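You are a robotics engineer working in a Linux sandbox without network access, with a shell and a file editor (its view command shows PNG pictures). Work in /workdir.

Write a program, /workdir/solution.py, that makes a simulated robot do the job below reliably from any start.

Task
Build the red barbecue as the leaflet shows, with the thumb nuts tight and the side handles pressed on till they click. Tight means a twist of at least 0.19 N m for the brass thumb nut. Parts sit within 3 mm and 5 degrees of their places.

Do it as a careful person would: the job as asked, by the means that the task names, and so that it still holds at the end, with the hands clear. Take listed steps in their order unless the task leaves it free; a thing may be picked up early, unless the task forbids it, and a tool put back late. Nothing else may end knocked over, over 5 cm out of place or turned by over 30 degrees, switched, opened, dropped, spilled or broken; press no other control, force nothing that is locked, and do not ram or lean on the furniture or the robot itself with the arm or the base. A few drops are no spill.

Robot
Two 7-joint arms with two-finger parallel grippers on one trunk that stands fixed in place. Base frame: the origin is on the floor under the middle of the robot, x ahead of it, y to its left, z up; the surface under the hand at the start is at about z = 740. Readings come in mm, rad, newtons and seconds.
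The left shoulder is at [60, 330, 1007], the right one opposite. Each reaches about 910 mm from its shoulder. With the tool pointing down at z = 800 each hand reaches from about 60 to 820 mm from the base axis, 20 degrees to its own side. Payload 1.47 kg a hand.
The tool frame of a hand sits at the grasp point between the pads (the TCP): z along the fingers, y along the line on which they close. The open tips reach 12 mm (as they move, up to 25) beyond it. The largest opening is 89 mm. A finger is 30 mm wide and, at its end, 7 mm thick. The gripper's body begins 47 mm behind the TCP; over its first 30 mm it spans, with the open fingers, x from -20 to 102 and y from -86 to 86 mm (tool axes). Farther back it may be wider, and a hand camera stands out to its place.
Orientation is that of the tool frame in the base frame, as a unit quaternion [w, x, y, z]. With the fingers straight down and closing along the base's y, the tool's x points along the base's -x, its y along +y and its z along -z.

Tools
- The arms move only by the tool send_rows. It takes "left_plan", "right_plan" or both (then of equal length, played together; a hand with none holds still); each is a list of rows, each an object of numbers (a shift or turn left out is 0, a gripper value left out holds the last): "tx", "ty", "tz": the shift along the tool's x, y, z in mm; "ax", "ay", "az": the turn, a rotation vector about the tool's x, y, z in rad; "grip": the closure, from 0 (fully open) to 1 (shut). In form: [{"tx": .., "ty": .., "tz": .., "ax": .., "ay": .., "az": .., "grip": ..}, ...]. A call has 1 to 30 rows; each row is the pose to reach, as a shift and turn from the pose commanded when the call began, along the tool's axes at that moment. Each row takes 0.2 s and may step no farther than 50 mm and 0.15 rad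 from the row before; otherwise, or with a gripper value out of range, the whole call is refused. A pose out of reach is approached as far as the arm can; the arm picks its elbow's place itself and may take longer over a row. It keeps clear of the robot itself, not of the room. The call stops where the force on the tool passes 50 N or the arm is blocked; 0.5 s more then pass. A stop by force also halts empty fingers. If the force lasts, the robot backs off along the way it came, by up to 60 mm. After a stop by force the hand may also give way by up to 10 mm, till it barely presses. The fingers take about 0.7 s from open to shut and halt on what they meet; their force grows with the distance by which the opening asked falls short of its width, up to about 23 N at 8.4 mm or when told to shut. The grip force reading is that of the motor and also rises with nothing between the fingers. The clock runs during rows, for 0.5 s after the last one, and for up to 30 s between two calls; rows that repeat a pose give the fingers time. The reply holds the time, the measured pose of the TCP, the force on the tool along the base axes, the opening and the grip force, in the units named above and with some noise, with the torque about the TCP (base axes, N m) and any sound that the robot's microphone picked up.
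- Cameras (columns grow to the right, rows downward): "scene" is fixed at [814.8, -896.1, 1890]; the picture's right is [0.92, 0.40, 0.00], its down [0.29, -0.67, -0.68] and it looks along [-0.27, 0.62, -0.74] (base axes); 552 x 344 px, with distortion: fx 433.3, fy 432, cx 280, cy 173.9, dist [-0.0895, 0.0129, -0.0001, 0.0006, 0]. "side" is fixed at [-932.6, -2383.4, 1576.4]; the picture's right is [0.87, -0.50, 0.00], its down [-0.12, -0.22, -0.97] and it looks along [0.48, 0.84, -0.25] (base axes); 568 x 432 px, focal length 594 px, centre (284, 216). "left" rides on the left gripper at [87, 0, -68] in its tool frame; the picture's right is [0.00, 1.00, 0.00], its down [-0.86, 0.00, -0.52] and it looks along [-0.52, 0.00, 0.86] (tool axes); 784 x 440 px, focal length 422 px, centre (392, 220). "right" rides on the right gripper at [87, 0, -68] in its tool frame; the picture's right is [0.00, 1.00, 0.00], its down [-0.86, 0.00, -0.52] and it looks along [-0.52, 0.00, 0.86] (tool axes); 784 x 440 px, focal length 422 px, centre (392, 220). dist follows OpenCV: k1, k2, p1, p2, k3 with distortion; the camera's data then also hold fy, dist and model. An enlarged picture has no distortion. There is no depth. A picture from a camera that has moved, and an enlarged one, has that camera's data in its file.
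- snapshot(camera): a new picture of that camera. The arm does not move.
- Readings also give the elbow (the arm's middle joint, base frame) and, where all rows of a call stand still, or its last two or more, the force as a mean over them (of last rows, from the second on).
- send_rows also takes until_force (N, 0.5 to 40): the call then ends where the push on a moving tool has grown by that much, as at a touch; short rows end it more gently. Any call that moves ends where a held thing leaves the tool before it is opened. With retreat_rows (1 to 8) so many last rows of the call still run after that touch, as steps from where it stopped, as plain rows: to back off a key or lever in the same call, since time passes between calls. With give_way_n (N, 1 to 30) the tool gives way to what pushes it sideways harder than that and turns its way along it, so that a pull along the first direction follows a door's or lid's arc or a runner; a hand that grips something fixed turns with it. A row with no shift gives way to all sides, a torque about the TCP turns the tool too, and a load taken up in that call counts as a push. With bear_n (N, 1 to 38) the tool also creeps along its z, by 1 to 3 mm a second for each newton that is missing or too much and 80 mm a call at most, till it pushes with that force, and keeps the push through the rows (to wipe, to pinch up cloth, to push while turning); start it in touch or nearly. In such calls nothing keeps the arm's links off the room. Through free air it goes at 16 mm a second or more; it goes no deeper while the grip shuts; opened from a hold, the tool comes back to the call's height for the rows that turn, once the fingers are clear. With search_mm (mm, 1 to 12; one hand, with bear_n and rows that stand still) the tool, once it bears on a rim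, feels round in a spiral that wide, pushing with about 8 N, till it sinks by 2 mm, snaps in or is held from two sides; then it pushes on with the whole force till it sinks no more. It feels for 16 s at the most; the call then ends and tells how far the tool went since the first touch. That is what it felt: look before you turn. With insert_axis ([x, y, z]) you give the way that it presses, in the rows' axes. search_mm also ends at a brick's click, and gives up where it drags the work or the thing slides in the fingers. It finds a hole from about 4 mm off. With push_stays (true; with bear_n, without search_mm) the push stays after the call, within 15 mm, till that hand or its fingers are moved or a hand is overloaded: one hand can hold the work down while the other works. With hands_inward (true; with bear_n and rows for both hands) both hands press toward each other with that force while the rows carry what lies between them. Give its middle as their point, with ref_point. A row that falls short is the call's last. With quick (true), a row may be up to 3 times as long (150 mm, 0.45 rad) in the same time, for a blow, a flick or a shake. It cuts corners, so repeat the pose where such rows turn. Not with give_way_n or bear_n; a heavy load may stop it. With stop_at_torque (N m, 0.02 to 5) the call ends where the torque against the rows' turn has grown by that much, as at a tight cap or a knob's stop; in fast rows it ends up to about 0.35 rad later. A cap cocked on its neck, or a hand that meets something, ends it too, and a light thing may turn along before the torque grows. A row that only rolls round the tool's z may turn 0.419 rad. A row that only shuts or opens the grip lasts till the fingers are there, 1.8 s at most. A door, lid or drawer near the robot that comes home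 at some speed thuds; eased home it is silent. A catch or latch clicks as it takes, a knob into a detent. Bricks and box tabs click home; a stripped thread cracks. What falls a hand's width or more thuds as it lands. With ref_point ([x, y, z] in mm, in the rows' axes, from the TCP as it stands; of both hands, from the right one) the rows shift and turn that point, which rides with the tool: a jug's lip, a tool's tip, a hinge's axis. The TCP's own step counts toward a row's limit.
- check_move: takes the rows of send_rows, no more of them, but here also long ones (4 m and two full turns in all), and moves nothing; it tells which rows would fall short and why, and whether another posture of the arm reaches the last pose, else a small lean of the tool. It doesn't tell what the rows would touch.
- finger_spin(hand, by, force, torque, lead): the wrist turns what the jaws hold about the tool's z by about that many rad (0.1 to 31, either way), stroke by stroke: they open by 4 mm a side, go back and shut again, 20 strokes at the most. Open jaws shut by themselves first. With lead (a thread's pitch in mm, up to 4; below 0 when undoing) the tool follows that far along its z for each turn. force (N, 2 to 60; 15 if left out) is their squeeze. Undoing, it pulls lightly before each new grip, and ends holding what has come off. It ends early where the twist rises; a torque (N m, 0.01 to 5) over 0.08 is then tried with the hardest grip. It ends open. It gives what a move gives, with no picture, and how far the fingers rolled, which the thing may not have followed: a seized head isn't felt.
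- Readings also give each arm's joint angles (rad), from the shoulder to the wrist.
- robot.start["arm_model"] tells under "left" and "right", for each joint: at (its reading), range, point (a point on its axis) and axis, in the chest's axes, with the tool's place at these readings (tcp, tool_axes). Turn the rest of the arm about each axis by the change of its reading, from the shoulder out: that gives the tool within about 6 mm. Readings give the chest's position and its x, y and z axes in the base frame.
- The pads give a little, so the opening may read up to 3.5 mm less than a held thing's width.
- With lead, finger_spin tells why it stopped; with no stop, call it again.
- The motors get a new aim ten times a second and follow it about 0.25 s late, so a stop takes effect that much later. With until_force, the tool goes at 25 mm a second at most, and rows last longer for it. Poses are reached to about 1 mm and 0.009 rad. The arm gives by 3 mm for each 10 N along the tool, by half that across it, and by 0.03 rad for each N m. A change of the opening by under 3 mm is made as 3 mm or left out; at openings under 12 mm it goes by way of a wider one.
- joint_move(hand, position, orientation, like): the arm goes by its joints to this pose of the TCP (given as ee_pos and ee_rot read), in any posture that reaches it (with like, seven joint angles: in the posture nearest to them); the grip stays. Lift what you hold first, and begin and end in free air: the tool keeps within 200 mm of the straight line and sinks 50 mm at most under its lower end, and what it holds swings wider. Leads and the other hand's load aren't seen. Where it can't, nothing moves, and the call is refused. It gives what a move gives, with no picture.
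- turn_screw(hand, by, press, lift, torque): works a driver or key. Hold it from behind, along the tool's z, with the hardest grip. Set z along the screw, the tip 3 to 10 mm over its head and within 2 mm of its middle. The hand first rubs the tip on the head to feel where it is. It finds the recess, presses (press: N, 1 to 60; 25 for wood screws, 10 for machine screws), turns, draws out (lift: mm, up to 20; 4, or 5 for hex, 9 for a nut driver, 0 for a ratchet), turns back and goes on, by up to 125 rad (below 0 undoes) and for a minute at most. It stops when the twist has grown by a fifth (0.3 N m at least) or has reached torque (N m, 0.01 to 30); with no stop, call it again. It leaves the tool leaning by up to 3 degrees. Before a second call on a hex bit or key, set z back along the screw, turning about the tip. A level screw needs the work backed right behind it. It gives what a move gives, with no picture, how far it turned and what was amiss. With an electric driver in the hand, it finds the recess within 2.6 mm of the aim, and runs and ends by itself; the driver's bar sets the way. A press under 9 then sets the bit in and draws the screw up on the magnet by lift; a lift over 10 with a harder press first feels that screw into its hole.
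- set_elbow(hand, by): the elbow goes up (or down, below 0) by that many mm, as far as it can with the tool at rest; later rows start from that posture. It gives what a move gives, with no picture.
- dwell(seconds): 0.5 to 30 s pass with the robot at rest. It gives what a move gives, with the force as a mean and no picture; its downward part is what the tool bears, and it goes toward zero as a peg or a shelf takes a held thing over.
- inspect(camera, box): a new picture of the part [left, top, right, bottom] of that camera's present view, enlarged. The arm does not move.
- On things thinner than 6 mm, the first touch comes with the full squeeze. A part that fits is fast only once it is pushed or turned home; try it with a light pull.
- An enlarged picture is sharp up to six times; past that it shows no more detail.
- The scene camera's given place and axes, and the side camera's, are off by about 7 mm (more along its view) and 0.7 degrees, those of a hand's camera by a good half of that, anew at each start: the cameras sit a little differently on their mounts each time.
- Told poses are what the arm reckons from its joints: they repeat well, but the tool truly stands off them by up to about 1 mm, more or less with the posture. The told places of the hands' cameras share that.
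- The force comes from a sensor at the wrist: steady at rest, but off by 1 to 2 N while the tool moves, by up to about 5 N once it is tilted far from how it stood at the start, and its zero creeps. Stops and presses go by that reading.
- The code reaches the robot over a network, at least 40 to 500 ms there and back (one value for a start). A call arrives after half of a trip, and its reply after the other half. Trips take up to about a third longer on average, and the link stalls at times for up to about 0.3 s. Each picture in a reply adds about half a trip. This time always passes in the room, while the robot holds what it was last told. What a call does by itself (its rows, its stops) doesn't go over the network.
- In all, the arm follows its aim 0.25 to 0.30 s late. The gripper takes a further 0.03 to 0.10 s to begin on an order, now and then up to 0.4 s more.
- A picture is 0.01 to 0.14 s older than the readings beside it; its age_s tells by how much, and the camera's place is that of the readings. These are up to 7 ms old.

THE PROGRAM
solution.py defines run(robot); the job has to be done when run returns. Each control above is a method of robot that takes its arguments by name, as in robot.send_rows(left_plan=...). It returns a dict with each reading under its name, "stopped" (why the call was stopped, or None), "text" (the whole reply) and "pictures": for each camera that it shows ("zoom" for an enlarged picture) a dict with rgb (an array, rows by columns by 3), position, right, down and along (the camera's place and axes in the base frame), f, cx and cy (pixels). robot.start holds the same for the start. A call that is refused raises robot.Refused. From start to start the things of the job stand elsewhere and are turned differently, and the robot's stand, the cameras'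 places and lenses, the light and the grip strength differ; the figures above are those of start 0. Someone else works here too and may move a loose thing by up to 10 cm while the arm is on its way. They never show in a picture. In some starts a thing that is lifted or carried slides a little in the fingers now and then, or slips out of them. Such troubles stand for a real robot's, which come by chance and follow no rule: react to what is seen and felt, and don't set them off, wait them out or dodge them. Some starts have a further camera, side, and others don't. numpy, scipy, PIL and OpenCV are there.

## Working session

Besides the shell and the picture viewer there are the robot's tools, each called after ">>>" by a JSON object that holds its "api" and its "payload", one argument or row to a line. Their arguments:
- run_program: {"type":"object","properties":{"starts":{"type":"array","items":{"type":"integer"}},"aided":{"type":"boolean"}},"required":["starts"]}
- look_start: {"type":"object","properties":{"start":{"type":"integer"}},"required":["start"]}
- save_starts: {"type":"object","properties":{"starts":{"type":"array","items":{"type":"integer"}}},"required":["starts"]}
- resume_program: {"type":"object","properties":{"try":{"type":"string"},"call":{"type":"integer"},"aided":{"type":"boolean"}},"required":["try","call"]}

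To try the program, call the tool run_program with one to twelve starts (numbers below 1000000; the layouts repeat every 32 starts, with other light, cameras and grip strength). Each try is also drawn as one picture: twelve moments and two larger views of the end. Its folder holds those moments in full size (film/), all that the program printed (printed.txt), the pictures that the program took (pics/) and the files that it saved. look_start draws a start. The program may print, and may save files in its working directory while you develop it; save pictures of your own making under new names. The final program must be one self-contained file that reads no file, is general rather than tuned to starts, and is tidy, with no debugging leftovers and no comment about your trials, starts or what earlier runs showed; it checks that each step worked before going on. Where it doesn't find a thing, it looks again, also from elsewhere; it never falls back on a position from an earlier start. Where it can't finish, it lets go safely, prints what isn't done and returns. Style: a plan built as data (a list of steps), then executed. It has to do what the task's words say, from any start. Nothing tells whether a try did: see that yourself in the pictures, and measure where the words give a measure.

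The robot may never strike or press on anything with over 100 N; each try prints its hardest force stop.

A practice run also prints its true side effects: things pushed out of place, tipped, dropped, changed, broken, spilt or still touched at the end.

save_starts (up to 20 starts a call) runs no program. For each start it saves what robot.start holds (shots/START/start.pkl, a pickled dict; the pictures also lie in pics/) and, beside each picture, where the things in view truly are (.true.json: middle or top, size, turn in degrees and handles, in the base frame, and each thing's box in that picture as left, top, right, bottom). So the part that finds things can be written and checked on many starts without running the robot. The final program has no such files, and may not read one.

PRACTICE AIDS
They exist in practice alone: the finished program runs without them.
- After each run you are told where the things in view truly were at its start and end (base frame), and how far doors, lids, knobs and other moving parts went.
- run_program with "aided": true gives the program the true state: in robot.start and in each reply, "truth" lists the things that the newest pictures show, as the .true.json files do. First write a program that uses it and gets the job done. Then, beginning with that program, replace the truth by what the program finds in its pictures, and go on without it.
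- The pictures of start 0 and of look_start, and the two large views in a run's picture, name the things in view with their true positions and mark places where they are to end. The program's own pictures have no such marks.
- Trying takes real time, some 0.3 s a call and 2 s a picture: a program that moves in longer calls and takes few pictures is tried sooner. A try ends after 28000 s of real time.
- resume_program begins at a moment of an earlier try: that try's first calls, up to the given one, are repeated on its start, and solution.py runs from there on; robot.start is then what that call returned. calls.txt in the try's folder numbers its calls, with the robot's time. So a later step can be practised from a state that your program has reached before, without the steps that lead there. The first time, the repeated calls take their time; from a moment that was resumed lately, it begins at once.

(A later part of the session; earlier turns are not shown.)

View /workdir/tmp/a.png

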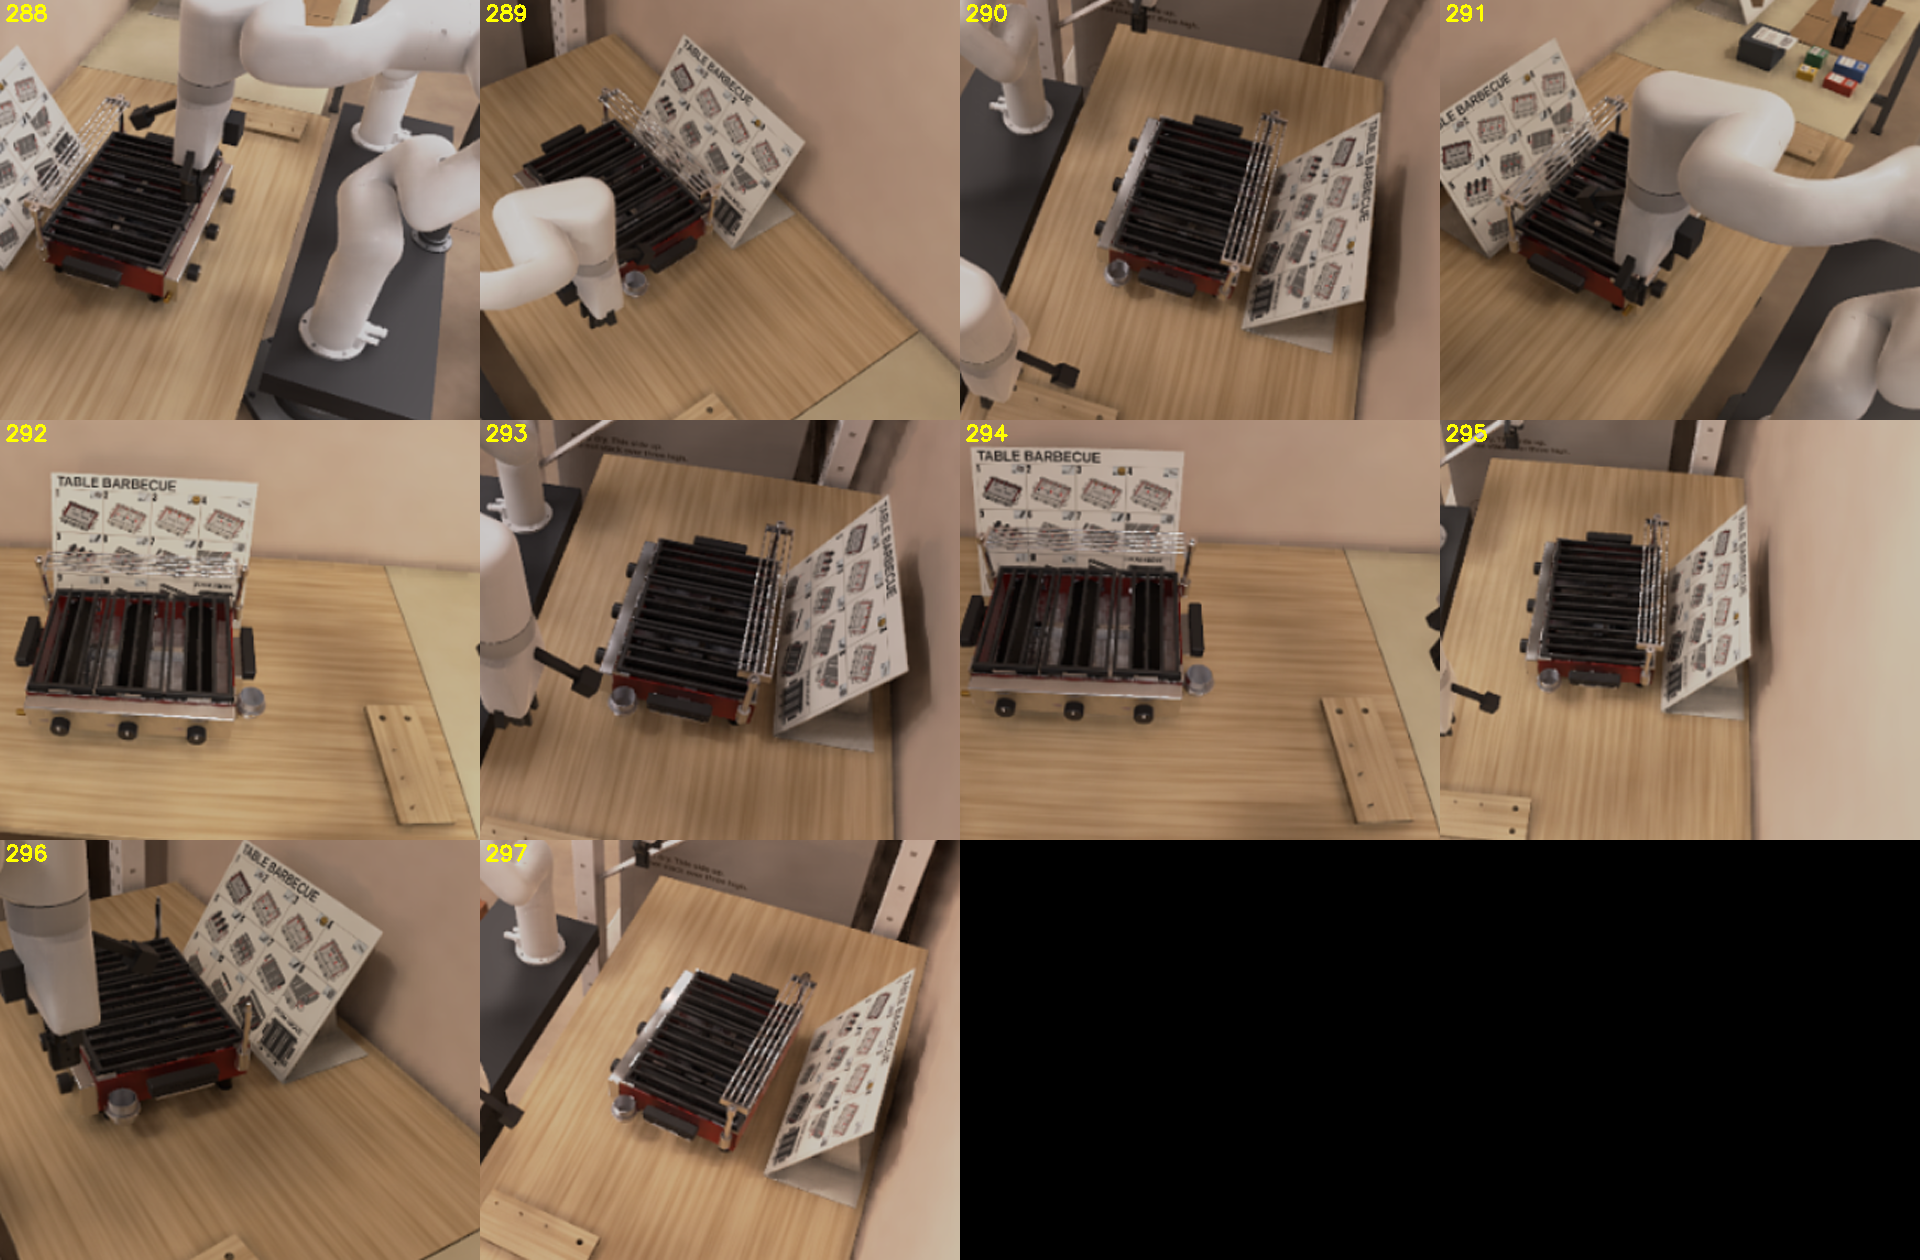

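```bash
cd /workdir; cat src/15_models.py src/25_finding.py src/27_search.py
```

```text
# ---------------------------------------------------------------------------------------------
# The barbecue, the things around it and the gripper
# ---------------------------------------------------------------------------------------------

BAYS = (118.0, 0.0, -118.0)
STUD_X, STUD_TOP, BURNER_SEAT, TAB = 82.6, 67.0, 56.0, 3.0
NUT_HEIGHT, NUT_COLLAR, NUT_HEAD = 16.0, 4.7, 10.3


def firebox_model():
    """x runs from the knobs to the back; the origin is on the table under the middle of the body."""
    bevel = (3.0, 4.5)
    end = [block(127, 130.5, -177, 177, 46, 102), block(117.9, 130.5, -175.2, 175.2, 102, 104.8),
           *repeated([guide(1, -20, 20, 126.2, 130.2, 104.8, 113.2, *bevel)], 1, BAYS),
           *repeated([prism(0, [(-1.9, 104.8), (1.9, 104.8), (1.9, 108), (0.6, 112), (-0.6, 112), (-1.9, 108)],
                            117.9, 130.5)], 1, (-59, 59)),
           *mirrored([guide(0, 100, 130.5, 175.2, 180.2, 104.8, 113.2, *bevel)], 1),
           *repeated(mirrored([block(102, 127, 18.1, 34.1, 77.5, 81), guide(0, 102, 127, 28, 34.1, 81, 90.2, *bevel),
                               guide(1, 18.1, 28, 114, 127, 81, 90.2, *bevel)], 1), 1, BAYS)]
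    bay = [block(STUD_X - 12.7, STUD_X + 12.7, -12.7, 12.7, 46, BURNER_SEAT), *peg(3, BURNER_SEAT, STUD_TOP, STUD_X, 0),
           block(-91.8, -82, -10.1, 10.1, 46, BURNER_SEAT), lying_rod(0, 3.8, -127, -112, 0, 65.5),
           *mirrored([guide(0, -91.8, -82, 10.1, 17, 46, 72.2, *bevel)], 1)]
    side = [block(-130.5, 130.5, 177, 180.2, 46, 104.8), block(6.3, 17.7, 19.3, 98.7, 46, 59.5),
            *repeated(peg(2.8, 59.5, 68.7, 12, 0), 1, (29, 89)), block(-49.5, 49.5, 180.2, 221.6, 76, 79),
            *repeated(peg(4, 79, 90.2, 0, 209), 0, (-35, 35)), rod(11.1, 71.4, 105, 112, 192)]
    body = [block(-130.5, 130.5, -180.2, 180.2, 42, 46), block(-158.6, -130.5, -178.8, 178.8, 38, 98)]
    marks = mirrored([ring(7.8, 105, 112, 192)], 1) + [ring(radius, 71.3, -102, -212) for radius in (23.4, 27.8)]
    return Model(body + mirrored(end, 0) + repeated(bay, 1, BAYS) + mirrored(side, 1), marks, 2.0)


def peg(radius, low, high, x, y):
    return [rod(radius, low, high - 1.2, x, y), rod(radius, high - 1.2, high, x, y, radius - 1.2)]


def fingertip(opening):
    """How far the fingertips reach beyond the grasp point."""
    return 24.9 - 0.00256 * (opening - 18) ** 2


@functools.cache
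def gripper_model(opening, whole):
    """The fingers and their body in the tool frame; if whole, also the camera and the wrist."""
    tip, half = fingertip(opening), opening / 2
    elbow_y, elbow_z = np.interp(opening, (0, 27, 53, 89), (49, 61, 71, 82)), -42 - 0.29 * opening
    finger = [block(-15, 15, half, half + 6.5, tip - 42, tip), block(-15, 15, half, half + 12.5, tip - 44, tip - 11),
              prism(0, [(half, tip - 40), (half + 15, tip - 40), (elbow_y + 5, elbow_z + 4),
                        (elbow_y + 5, elbow_z - 12), (half, elbow_z - 12)], -19, 19)]
    solids = mirrored(finger, 1) + [block(-35, 35, -49, 49, -150, -45)]
    if whole:
        solids += [block(-58, -35, -35, 35, -116, -80), block(35, 106, -45, 45, -110, -58), rod(52, -300, -150)]
    return Model(solids, spacing=6.0)


FIREBOX = firebox_model()
KNOBS = Model([*repeated([lying_rod(0, 17, -180, -158.6, 0, 68)], 1, BAYS), lying_rod(1, 7, 178.8, 208, -144, 66),
               rod(28, 66, 71.3, -102, -212), *mirrored(mirrored([rod(12, 0, 42, 105, 155)], 0), 1)], spacing=6.0)
TABLE = Model([block(-375, 375, -600, 600, -30, 0)], spacing=30.0)
WALL_AND_SHELF = Model([block(378, 480, -700, 700, 0, 900), block(-800, 380, 620, 700, 0, 900)], spacing=40.0)
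LEAFLET = Model([prism(1, [(0, 1), (166, 300), (168, 299), (2, 0)], -210, 210), block(2, 194, -210, 210, 0, 1)],
                spacing=4.0)
BOARD = Model([block(-120, 120, -50, 50, 0, 14), *repeated([rod(2.4, 14, 22, -39, 25)], 0, (-56, 0, 56))], spacing=2.0)
BOARD_HOLES = (flat(90, 25, 4), flat(90, -25, 4))
PEDESTAL = Model([rod(72, 0, 330)], spacing=15.0)


@dataclass(eq=False)
class Kind:
    """A kind of part.  Its origin is on its underside, its x along its length."""
    name: str
    count: int
    model: Model
    tone: str
    turns: int          # in how many directions it looks the same; 0 if it is round
    width: float        # between the fingers
    sides: tuple        # the heights between which the fingers may hold it
    holds: tuple        # where along its length they may, the best place first
    lead: float         # how far it goes down from the first touch to its seat
    seen_at: float = 0  # the height at which it shows best from above, if not its middle


def burner_model():
    def section(x, half):
        return prism(0, half + [(-y, z) for y, z in half[::-1]], x, x)[0]

    neck = np.array([section(-14.8, [(13.9, 0), (14, 2.7), (13.9, TAB)]),
                     section(-32.1, [(5, 1.5), (9.3, 9.4), (5, 17.7)])])
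    ports = repeated(mirrored([block(-41.9, -40.1, 5.8, 7.6, 14, 16.7)], 1), 0, -6 * np.arange(18))
    return Model([block(-14.8, 15, -14, 14, 0, TAB), neck, lying_rod(0, 9.1, -157, -32.1, 0, 9.4),
                  lying_rod(0, 9.6, -186, -157, 0, 9.4)], [ring(3.5, TAB), patch(-181, -163, -3, 3, 19.4)], 1.3, ports)


BURNER = Kind("burner", 3, burner_model(), "steel", 1, 18.0, (2, 18), (-70, -95, -55), 17.0)
NUT = Kind("thumb nut", 3, Model([rod(2.9, -0.1, 0), rod(7.7, 0, NUT_COLLAR), rod(12, NUT_COLLAR, NUT_HEIGHT)],
                                 [ring(2.9, NUT_HEIGHT)], 0.8), "brass", 0, 24.0, (6, NUT_HEIGHT), (0,), 9.0, 18.0)
CHANNEL = Kind("flame channel", 2, Model(
    [block(-45, 45, -6.5, 6.5, 0, 14)],
    mirrored([ring(3.2, 14, 30)], 0) + repeated([patch(-1.5, 1.5, -0.7, 0.7, 14)], 0, np.arange(-21, 22, 6)), 1.0,
    mirrored([rod(3.2, -0.1, 0, 30)], 0)), "steel", 2, 13.0, (3, 14), (0, -15, 15, -30, 30), 10.0)
TENT = Kind("heat tent", 3, Model(mirrored([prism(0, [(0, 20), (27, 8.6), (26, 7.9), (0, 18.9)], -113, 113),
                                            block(-113, 113, 26, 27, 0, 8.6)], 1), spacing=2.0),
            "black", 2, 54.0, (1.5, 8.6), (0, -15, 15), 10.0)
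GRATE = Kind("grate", 3, Model(
    mirrored([block(118.5, 125, -56, 56, 0, 13)], 0)
    + repeated([block(-118.5, 118.5, -3, 3, 0, 13)], 1, np.arange(-2, 3) * 26.5), spacing=2.0),
    "black", 2, 59.0, (2, 13), (0,), 9.0)
HANDLE = Kind("side handle", 2, Model(
    [block(-56, 56, -11, 11, 0, 13), prism(0, [(-12.2, 14), (12.2, 14), (12.2, 19.8), (11.3, 21.9), (9.2, 22.8),
                                               (-9.2, 22.8), (-11.3, 21.9), (-12.2, 19.8)], -57.4, 57.4)],
    details=mirrored([rod(4.3, -0.1, 0, 35)], 0)), "black", 2, 24.4, (10, 20), (0, -20, 20, -40, 40), 12.0)
CUP = Kind("grease cup", 1, Model([rod(19, 0, 3, top_radius=22), rod(22, 3, 24), rod(25.5, 24, 26), rod(22, 26, 42)],
                                  [ring(21, 42)], 1.0),
           "steel", 0, 44.0, (28, 42), (0,), 24.0)
POST = Kind("rack post", 2, Model([rod(4.5, 0, 1.5, top_radius=6), rod(6, 1.5, 108), rod(3.6, 108, 121.5),
                                   rod(3.6, 121.5, 124, top_radius=1.6)], spacing=1.0),
            "steel", 0, 12.0, (68, 108), (0,), 31.0, 116.0)
RACK = Kind("warming rack", 1, Model(
    mirrored([rod(9.4, 0, 16, 192), block(179, 183.4, -28, 28, 0, 16)], 0)
    + [lying_rod(0, 2, -179, 179, 13 * index, 14) for index in range(-2, 3)], mirrored([ring(4.2, 16, 192)], 0)),
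    "steel", 2, 56.0, (5, 16), (0,), 17.0, 13.0)
KINDS = (NUT, GRATE, TENT, RACK, BURNER, HANDLE, CUP, CHANNEL, POST)


# ---------------------------------------------------------------------------------------------
# Finding things by their colours
# ---------------------------------------------------------------------------------------------

def silhouette(view, things, grow=0):
    """The pixels that these things cover."""
    mask = np.zeros(view.size[::-1], np.uint8)
    for thing in things:
        key = (id(thing.model), (inverse(view.camera) @ thing.pose).round(3).tobytes())
        if key not in view.images:
            solids = [carry(thing.pose, solid.reshape(-1, 3)) for solid in thing.model.solids]
            view.images[key] = [cv2.convexHull(view.pixels(corners).clip(-3e4, 3e4).round().astype(np.int32))
                                for corners in solids if carry(inverse(view.camera), corners)[:, 2].max() > 5]
        for outline in view.images[key]:
            cv2.fillConvexPoly(mask, outline, 1)
    return cv2.dilate(mask, np.ones((2 * grow + 1,) * 2, np.uint8)) > 0


def tones(view, table, covers):
    """How far each pixel is grey, dark and brass, compared with the wood of the table."""
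    if "tones" not in view.images:
        red, green, blue = np.log(cv2.GaussianBlur(view.rgb.astype(np.float32), (0, 0), 1.0) + 6).transpose(2, 0, 1)
        cool, yellow, light = blue - red, green - (red + blue) / 2, (red + green + blue) / 3
        bare = silhouette(view, [table]) & ~silhouette(view, [*view.grippers, *covers], 4)
        if bare.sum() < 2000:
            bare[:] = True
        counts, steps = np.histogram(cool[bare], np.arange(-1.2, 0.5, 0.02))
        counts = ndimage.gaussian_filter1d(counts.astype(float), 1.5)
        warmest = np.flatnonzero((counts == ndimage.maximum_filter1d(counts, 7)) & (counts > 0.4 * counts.max()))[0]
        wood = np.float32(bare & (np.abs(cool - steps[warmest] - 0.04) < 0.1))

        def above_wood(channel):
            usual = np.median(channel[wood > 0])
            return channel - usual - cv2.blur((channel - usual) * wood, (90, 90)) / (cv2.blur(wood, (90, 90)) + 0.05)

        cool, yellow, light = above_wood(cool), above_wood(yellow), light - np.median(light[wood > 0])
        shares = np.dstack([(cool - 0.06) / 0.09, (-light - 0.45) / 0.3, (yellow - 0.07) / 0.06])
        view.images["tones"] = np.uint8(255 * shares.clip(0, 1))
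    return view.images["tones"] / np.float32(255)


class Chart:
    """A map of one level, into which the views are merged."""

    def __init__(self, height, centre, half, cell=2.0):
        self.cell, self.corner = cell, np.asarray(centre[:2]) - half
        xs, ys = (self.corner[axis] + np.arange(0, 2 * half[axis], cell) for axis in (0, 1))
        self.points = np.dstack(np.broadcast_arrays(xs[:, None], ys, height))

    def flattened(self, view, image):
        return sample(image.astype(np.float32), view.pixels(self.points), cv2.BORDER_CONSTANT)

    def merged(self, views, covers, layer):
        """The mean of each view's layer where nothing covers it, steep views counting most; else 0."""
        total, seen = 0.0, 0.01
        for view in views:
            rays = view.camera[:3, 3] - self.points
            free = cv2.erode(self.flattened(view, ~silhouette(view, [*view.grippers, *covers], 2)), None)
            weight = free * (rays[..., 2] ** 2 / (rays * rays).sum(2)) ** 3
            total, seen = total + layer(view) * weight, seen + weight
        return np.float32(total / seen)

    def tone(self, views, table, covers, tone):
        """1 where the level has the tone, -1 where it is bare."""
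        def layer(view):
            grey, dark, brass = self.flattened(view, tones(view, table, covers)).transpose(2, 0, 1)
            wood = (1 - grey) * (1 - brass)
            return {"steel": grey * (1 - 0.7 * dark) - wood, "black": grey * dark - wood, "brass": 2 * brass}[tone]
        return self.merged(views, covers, layer)

    def edges(self, views, covers):
        """The direction of the level's edges, as two maps of a vector of twice their angle."""
        return self.merged(views, covers, lambda view: edge_directions(
            self.flattened(view, view.colours(0.6)), 1.5, view.grain).transpose(2, 0, 1))

    def stencil(self, model, yaw, band):
        """How far each cell round the model's middle is from the model, seen from above."""
        radius = int((np.linalg.norm((model.high - model.middle)[:2]) + band + 4) / self.cell) + 1
        outside = np.ones((2 * radius + 1,) * 2, np.uint8)
        for solid in model.solids:
            corners = carry(flat(0, 0, 0, yaw), solid.reshape(-1, 3) - model.middle)[:, 1::-1] / self.cell + radius
            cv2.fillConvexPoly(outside, cv2.convexHull((corners * 16).astype(np.int32)), 0, shift=4)
        return cv2.distanceTransform(outside, cv2.DIST_L2, 3) * self.cell

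    def best_places(self, model, yaws, score, least, count):
        """The best scores, and the poses on the table that have them; score gives a map for each yaw."""
        peaks = [np.zeros((0, 4))]
        for turn, yaw in enumerate(yaws):
            scores = score(yaw)
            cells = np.argwhere((scores == cv2.dilate(scores, np.ones((7, 7)))) & (scores > least))
            peaks.append(np.c_[scores[tuple(cells.T)], np.full(len(cells), turn), cells])
        peaks, places = np.vstack(peaks), []
        peaks = peaks[np.argsort(-peaks[:, 0])]
        for rank, (value, turn, *cell) in enumerate(peaks):
            beside = (np.abs(peaks[:rank, 2:] - cell) < 4).all(1)
            if not (beside & (np.abs(wrap(peaks[:rank, 1] - turn, len(yaws))) < 3)).any():
                middle = flat(*(self.corner + np.array(cell) * self.cell), TABLE_Z, yaws[int(turn)])
                places.append((value, middle @ flat(*-model.middle[:2])))
            if len(places) == count:
                break
        return places

    def places_by_tone(self, model, yaws, tone, band, count):
        """Where the model has the tone and the band round it doesn't."""
        def score(yaw):
            gap = self.stencil(model, yaw, band)
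            within, around = (correlate(tone, zone / zone.sum()) for zone in (gap == 0, (gap > 3) & (gap <= 3 + band)))
            return np.minimum(within - around, 4 * within + 0.5) / 2
        return self.best_places(model, yaws, score, 0.25, count)

    def places_by_outline(self, model, yaws, edges, count):
        """Where the model's outline runs along edges."""
        def score(yaw):
            outline = edge_directions(np.float32(self.stencil(model, yaw, 6) == 0)[..., None], 1.5, 0.1)
            return sum(correlate(edges[axis], outline[..., axis]) for axis in (0, 1)) / np.hypot(*outline.T).sum()
        return self.best_places(model, yaws, score, 0.1, count)


def correlate(chart, stencil):
    return cv2.filter2D(chart, -1, np.float32(stencil), borderType=cv2.BORDER_CONSTANT)


def brass_spots(views, table, covers, known, centre, half, cell):
    """The middles of the spaces in this box that are brass in the most views, the surest first; known nuts apart."""
    points = centre + grid(*((size, cell) for size in half))
    points = points.reshape(len(points), -1, 3)
    score = 0.0
    for view in views:
        brass = tones(view, table, covers)[..., 2] * ~silhouette(view, [part for part in known if part.kind is NUT], 3)
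        brass = cv2.GaussianBlur(brass, (0, 0), 4 * view.scale_at(centre[2]))
        score += sample(brass, view.pixels(points), cv2.BORDER_CONSTANT)
    score *= points[..., 2] > TABLE_Z
    while score.max() > 0:
        near = np.linalg.norm(points - points.reshape(-1, 3)[score.argmax()], axis=2) < 35
        yield points[near & (score >= 0.9 * score.max())].mean(0)
        score[near] = 0


def nut_at(head):
    return flat(*head) @ flat(0, 0, -NUT_HEAD)


def over_table(table, points, margin):
    return (np.abs(carry(inverse(table.pose), points)[..., :2]) < TABLE.high[:2] - margin).all(-1)


def on_table(thing, place):
    """The place, raised or lowered until the thing touches the table."""
    return raised(place, TABLE_Z - carry(place, thing.model.corners)[:, 2].min())


def settled(thing):
    """The thing's pose; if that nearly stands on the table, or a post in its board, the one that does."""
    level = TABLE_Z + BOARD_HOLES[0][2, 3] * (thing.model is POST.model)
    standing = flat(*thing.pose[:2, 3], level, yaw_of(thing.pose))
    return standing if tilt_of(thing.pose) < 0.04 and thing.pose[2, 3] < level + 4 else thing.pose


ON_TABLE = np.array([5.0, 5.0, 0.5, 0.004, 0.004, 0.08])


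def find_lying(kind, count, views, table, covers, centre, half):
    """The poses of up to so many parts of this kind that rest on the table, the surest first."""
    model = kind.model
    chart = Chart(TABLE_Z + (kind.seen_at or 0.6 * model.high[2]), centre, half)
    length = model.high[0] - model.low[0]
    yaws = np.arange(0, 2 * np.pi / kind.turns, np.pi / max(24, length // 6)) if kind.turns else [0.0]
    tone = chart.tone(views, table, covers, kind.tone) * over_table(table, chart.points, 0)
    places = chart.places_by_tone(model, yaws, tone, 6, 3 * count + 5)
    if kind is NUT:
        heads = [carry(place, (0, 0, kind.seen_at)) for _, place in places[:count]]
        return [nut_at(next(brass_spots([view for view in views if view.shows(head[None], covers)[0]] or views,
                                        table, covers, [], head, (20, 20, 20), 2), head)) for head in heads]
    spread = ON_TABLE * (1, 1, 1, 1, 1, kind.turns > 0)
    fits = [(score, fit(Thing(model, place), views, covers, spread, (4, 2, 1))) for score, place in places]
    found = []
    for score, result in sorted(fits, key=lambda pair: -pair[0] * pair[1].match ** 2):
        thing = Thing(model, result.pose)
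        if result.match > 0.35 and score * result.match > 0.2 and clearance(thing, found, 1.0) >= 1.0:
            found.append(thing)
    return [settled(thing) for thing in found[:count]]


def find_board(views, covers, centre, half):
    """The fit of the board that the posts stand in."""
    chart = Chart(TABLE_Z + 14, centre, half)
    places = chart.places_by_outline(BOARD, np.arange(60) * np.pi / 60, chart.edges(views, covers), 6)
    stand = joined(Thing(BOARD, np.eye(4)), *(Thing(POST.model, hole) for hole in BOARD_HOLES))
    poses = [place @ turn for _, place in places for turn in (np.eye(4), HALF_TURN)]
    return best_fit(stand, poses, views, covers, ON_TABLE, (3, 1.5))


def fit_nut(centre, views, blockers):
    """The fit of a nut that rests in any attitude with its head at about this point."""
    def tried(head, sway=0.25):
        nut = Thing(NUT.model, head @ flat(0, 0, -NUT_HEAD))
        starts = [nut.pose] + scan(nut, views, [], grid((8, 2), (8, 2), (12, 2), 0, 0, 0), 2.0, pose(centre), 1)
        return best_fit(nut, starts, views, blockers, (3, 3, 3, sway, sway, sway), (2.5, 1.5, 0.8, 0.4), head)

    level = tried(pose(centre), 0.002)
    best = max((tried(flat(*centre, heading) @ pose(turn=(0, tilt, 0))) for tilt in (0.6, 1.57)
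                for heading in np.arange(8) * np.pi / 4), key=Fit.merit)
    best = best if abs(np.sin(tilt_of(best.pose))) > 0.2 and best.match > level.match + 0.02 else level
    overturned = tried(best.pose @ pose((0, 0, NUT_HEAD), (np.pi, 0, 0)), 0.002 if best is level else 0.25)
    collar_shows = tilt_of(overturned.pose) > 2 and overturned.match > 0.87 * best.match
    return overturned if collar_shows or overturned.match > best.match else best


# ---------------------------------------------------------------------------------------------
# Finding parts that have fallen
# ---------------------------------------------------------------------------------------------

def unexplained_edges(view, things, scale):
    """The directions of the picture's edges that none of these things accounts for."""
    blur = max(0.5 * scale, 1.2)
    directions = edge_directions(view.colours(blur / 2), blur, view.grain)
    known = np.zeros((*directions.shape[:2], 12), bool)
    for thing in things:
        points, tangents = visible_edges(thing, view, [], 5000)
        pixels = view.pixels(points)
        right, down = (view.pixels(points + tangents) - pixels).T
        columns, rows = pixels.round().astype(int).T
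        known[rows, columns, np.round(np.arctan2(down, right) * 12 / np.pi).astype(int) % 12] = True
    width = 2 * round(1.5 * scale + 1.5) + 1
    known = ndimage.maximum_filter(known, (width, width, 3), mode="wrap")
    own = np.round(np.arctan2(directions[..., 1:], directions[..., :1]) * 6 / np.pi).astype(int) % 12
    hidden = silhouette(view, [*view.grippers, *(thing for thing in things if thing.model is LEAFLET)], 4)
    return directions * ~(np.take_along_axis(known, own, 2) | hidden[..., None])


class Search:
    """Finds a part that rests in any attitude.

    Many poses of its middle are tried, and the best of them climb to where they agree better with the pictures.
    """

    # The blur in mm, the poses that climb, and the edge points that they are judged by.
    ROUNDS = ((7, 300, 40), (5, 300, 60), (4, 200, 80), (3, 150, 100), (2, 100, 150), (1.5, 60, 250))

    def __init__(self, kind, views, things, level):
        model = Model(kind.model.solids)
        self.middle, self.random = pose(model.middle), np.random.default_rng(0)
        self.edges = [(view, view.scale_at(level), unexplained_edges(view, things, view.scale_at(level)))
                      for view in views]
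        cells = np.c_[model.points / 5, np.abs(model.tangents) * 1.5, model.normals.sum(1) * 0.7].round()
        chosen = self.random.permutation(np.unique(cells, axis=0, return_index=True)[1])
        self.points, self.tangents = model.points[chosen] - self.middle[:3, 3], model.tangents[chosen]
        self.normals, self.sharp = model.normals[chosen], model.sharp[chosen]

    def scores(self, turns, places, blur, most):
        """How well each pose agrees with the pictures, judged by so many edge points."""
        turns, points = turns.as_matrix(), self.points[:most]
        total = -0.01 * (TABLE_Z - 3 - places[:, 2] - (turns[:, 2] @ points.T).min(1)).clip(0)
        for view, scale, directions in self.edges:
            rays = np.einsum("nij,ni->nj", turns, unit(view.camera[:3, 3] - places))
            first, second = np.float32(rays @ self.normals[:most].transpose(1, 2, 0))
            length = np.sqrt(1.001 - np.float32(rays @ self.tangents[:most].T) ** 2)
            shown = np.where(self.sharp[:most], length * (np.maximum(first, second) > 0),
                             (length - np.abs(first + second)).clip(0))
            blurred = cv2.GaussianBlur(directions, (0, 0), blur * scale)
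            total += (agreement(view, blurred, points, self.tangents[:most], turns, places) * shown).mean(1)
        return total

    def bears_out(self, place):
        """Whether the pictures show edges at this pose that belong to nothing else."""
        middle = (place @ self.middle)[None]
        score = self.scores(Rotation.from_matrix(middle[:, :3, :3]), middle[:, :3, 3], 1.0, 400)[0]
        return score > 0.028 * len(self.edges)

    def best(self, turns, places, blur, most, count, crowd, gap):
        """Which poses are the best; no more than a crowd of them lie within the gap of each other."""
        order = np.argsort(-self.scores(turns, places, blur, most))
        near, chosen = cdist(places[order], places[order]) < gap, np.zeros(len(order), bool)
        for rank in range(len(order)):
            chosen[rank] = (near[rank] & chosen).sum() < crowd
        return order[chosen][:count]

    def climb(self, turns, places, blur, most, brood=20):
        """For each pose, the best of some poses near it."""
        steps = self.random.normal(size=(len(places), brood, 6))
        steps *= self.random.uniform(size=(len(places), brood, 1)) * blur
        steps[:, 0] = 0
        steps, parents, extent = steps.reshape(-1, 6), np.arange(len(places)).repeat(brood), self.points.std(0)
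        turns = turns[parents] * Rotation.from_rotvec(steps[:, 3:] / np.sqrt((extent ** 2).sum() - extent ** 2))
        places = places[parents] + turns.apply(steps[:, :3] * (1 + extent / 8))
        best = self.scores(turns, places, blur, most).reshape(-1, brood).argmax(1) + np.arange(0, len(places), brood)
        return turns[best], places[best]

    def sown(self, centre, half, count):
        """The best of many random poses that have the middle in this box, and rather lie on a side than lean."""
        angles = self.random.normal(size=(count, 3)) * (9, 0.3, 0.3) * self.random.uniform(size=(count, 1)) ** 0.7
        angles += self.random.integers(4, size=(count, 3)) * (np.pi / 2, 0, np.pi / 2)
        turns = Rotation.from_euler("ZYX", angles)
        places = centre + self.random.uniform(-1, 1, (count, 3)) * half
        best = np.argsort(-self.scores(turns, places, 7, 40))[:int(300 / np.sqrt(np.prod(half) / 1e6 + 1))]
        return turns[best], places[best]

    def places(self, centre, half, count):
        """The likeliest poses that have the middle in this box."""
        turns, places = zip(*(self.sown(centre, half, 30000) for _ in range(int(np.prod(half) / 1e6) + 1)))
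        turns, places = Rotation.concatenate(turns), np.vstack(places)
        for blur, climbers, most in self.ROUNDS:
            best = self.best(turns, places, blur, most, climbers, climbers // 4, min(half))
            turns, places = self.climb(*self.climb(turns[best], places[best], blur, most), blur, most)
        return [pose(places[index], turns[index].as_rotvec()) @ inverse(self.middle)
                for index in self.best(turns, places, 1.5, 400, count, 1, min(half) / 2)]


def rests(thing, things):
    """Whether the thing touches the table or one of the things, sinking into these no more than onto a peg."""
    height, gap = thing.probes()[:, 2].min() - TABLE_Z, clearance(thing, things, 8)
    return height > -4 and gap > -8.5 and min(height, gap) < 5


def fit_any_way_up(kind, places, views, things):
    """The best fit of a part that has about one of these poses, but may be rolled over or turned end for end."""
    middle, long = pose(kind.model.middle), np.eye(3)[0 if kind.turns else 2]
    spread = np.r_[2, 2, 2, np.where(long, 0.2 * (kind.turns > 0), 0.06)]
    rolls = {BURNER: 8, POST: 2}.get(kind, 4)

    def tried(place):
        thing = Thing(kind.model, place)
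        thing.pose = fit(thing, views, things, spread, (3, 1.5), place @ middle).pose
        shifts = grid(*((size, 1.5) for size in 1.5 + long * thing.radius() / 2), 0, 0, 0)
        thing.pose = scan(thing, views, things, shifts, 1.5, thing.pose @ middle, 1)[0]
        return fit(thing, views, things, spread, (1.5, 0.8, 0.4), thing.pose @ middle)

    def support(seen):
        upright = 1.05 if tilt_of(seen.pose) < 0.8 else 1.0
        resting = 1.0 if rests(Thing(kind.model, seen.pose), things) else 0.6
        return seen.count * (seen.match - 0.25) * upright * resting

    def turned(place):
        return [tried(place @ middle @ flat(0, 0, 0, end) @ pose(turn=(roll, 0, 0)) @ inverse(middle))
                for roll in np.arange(rolls) * 2 * np.pi / rolls for end in (0, np.pi)[:1 + (kind.turns == 1)]]

    best = max(turned(places[0]) + [tried(place) for place in places[1:]], key=support)
    return max([best] + turned(best.pose), key=support)
```

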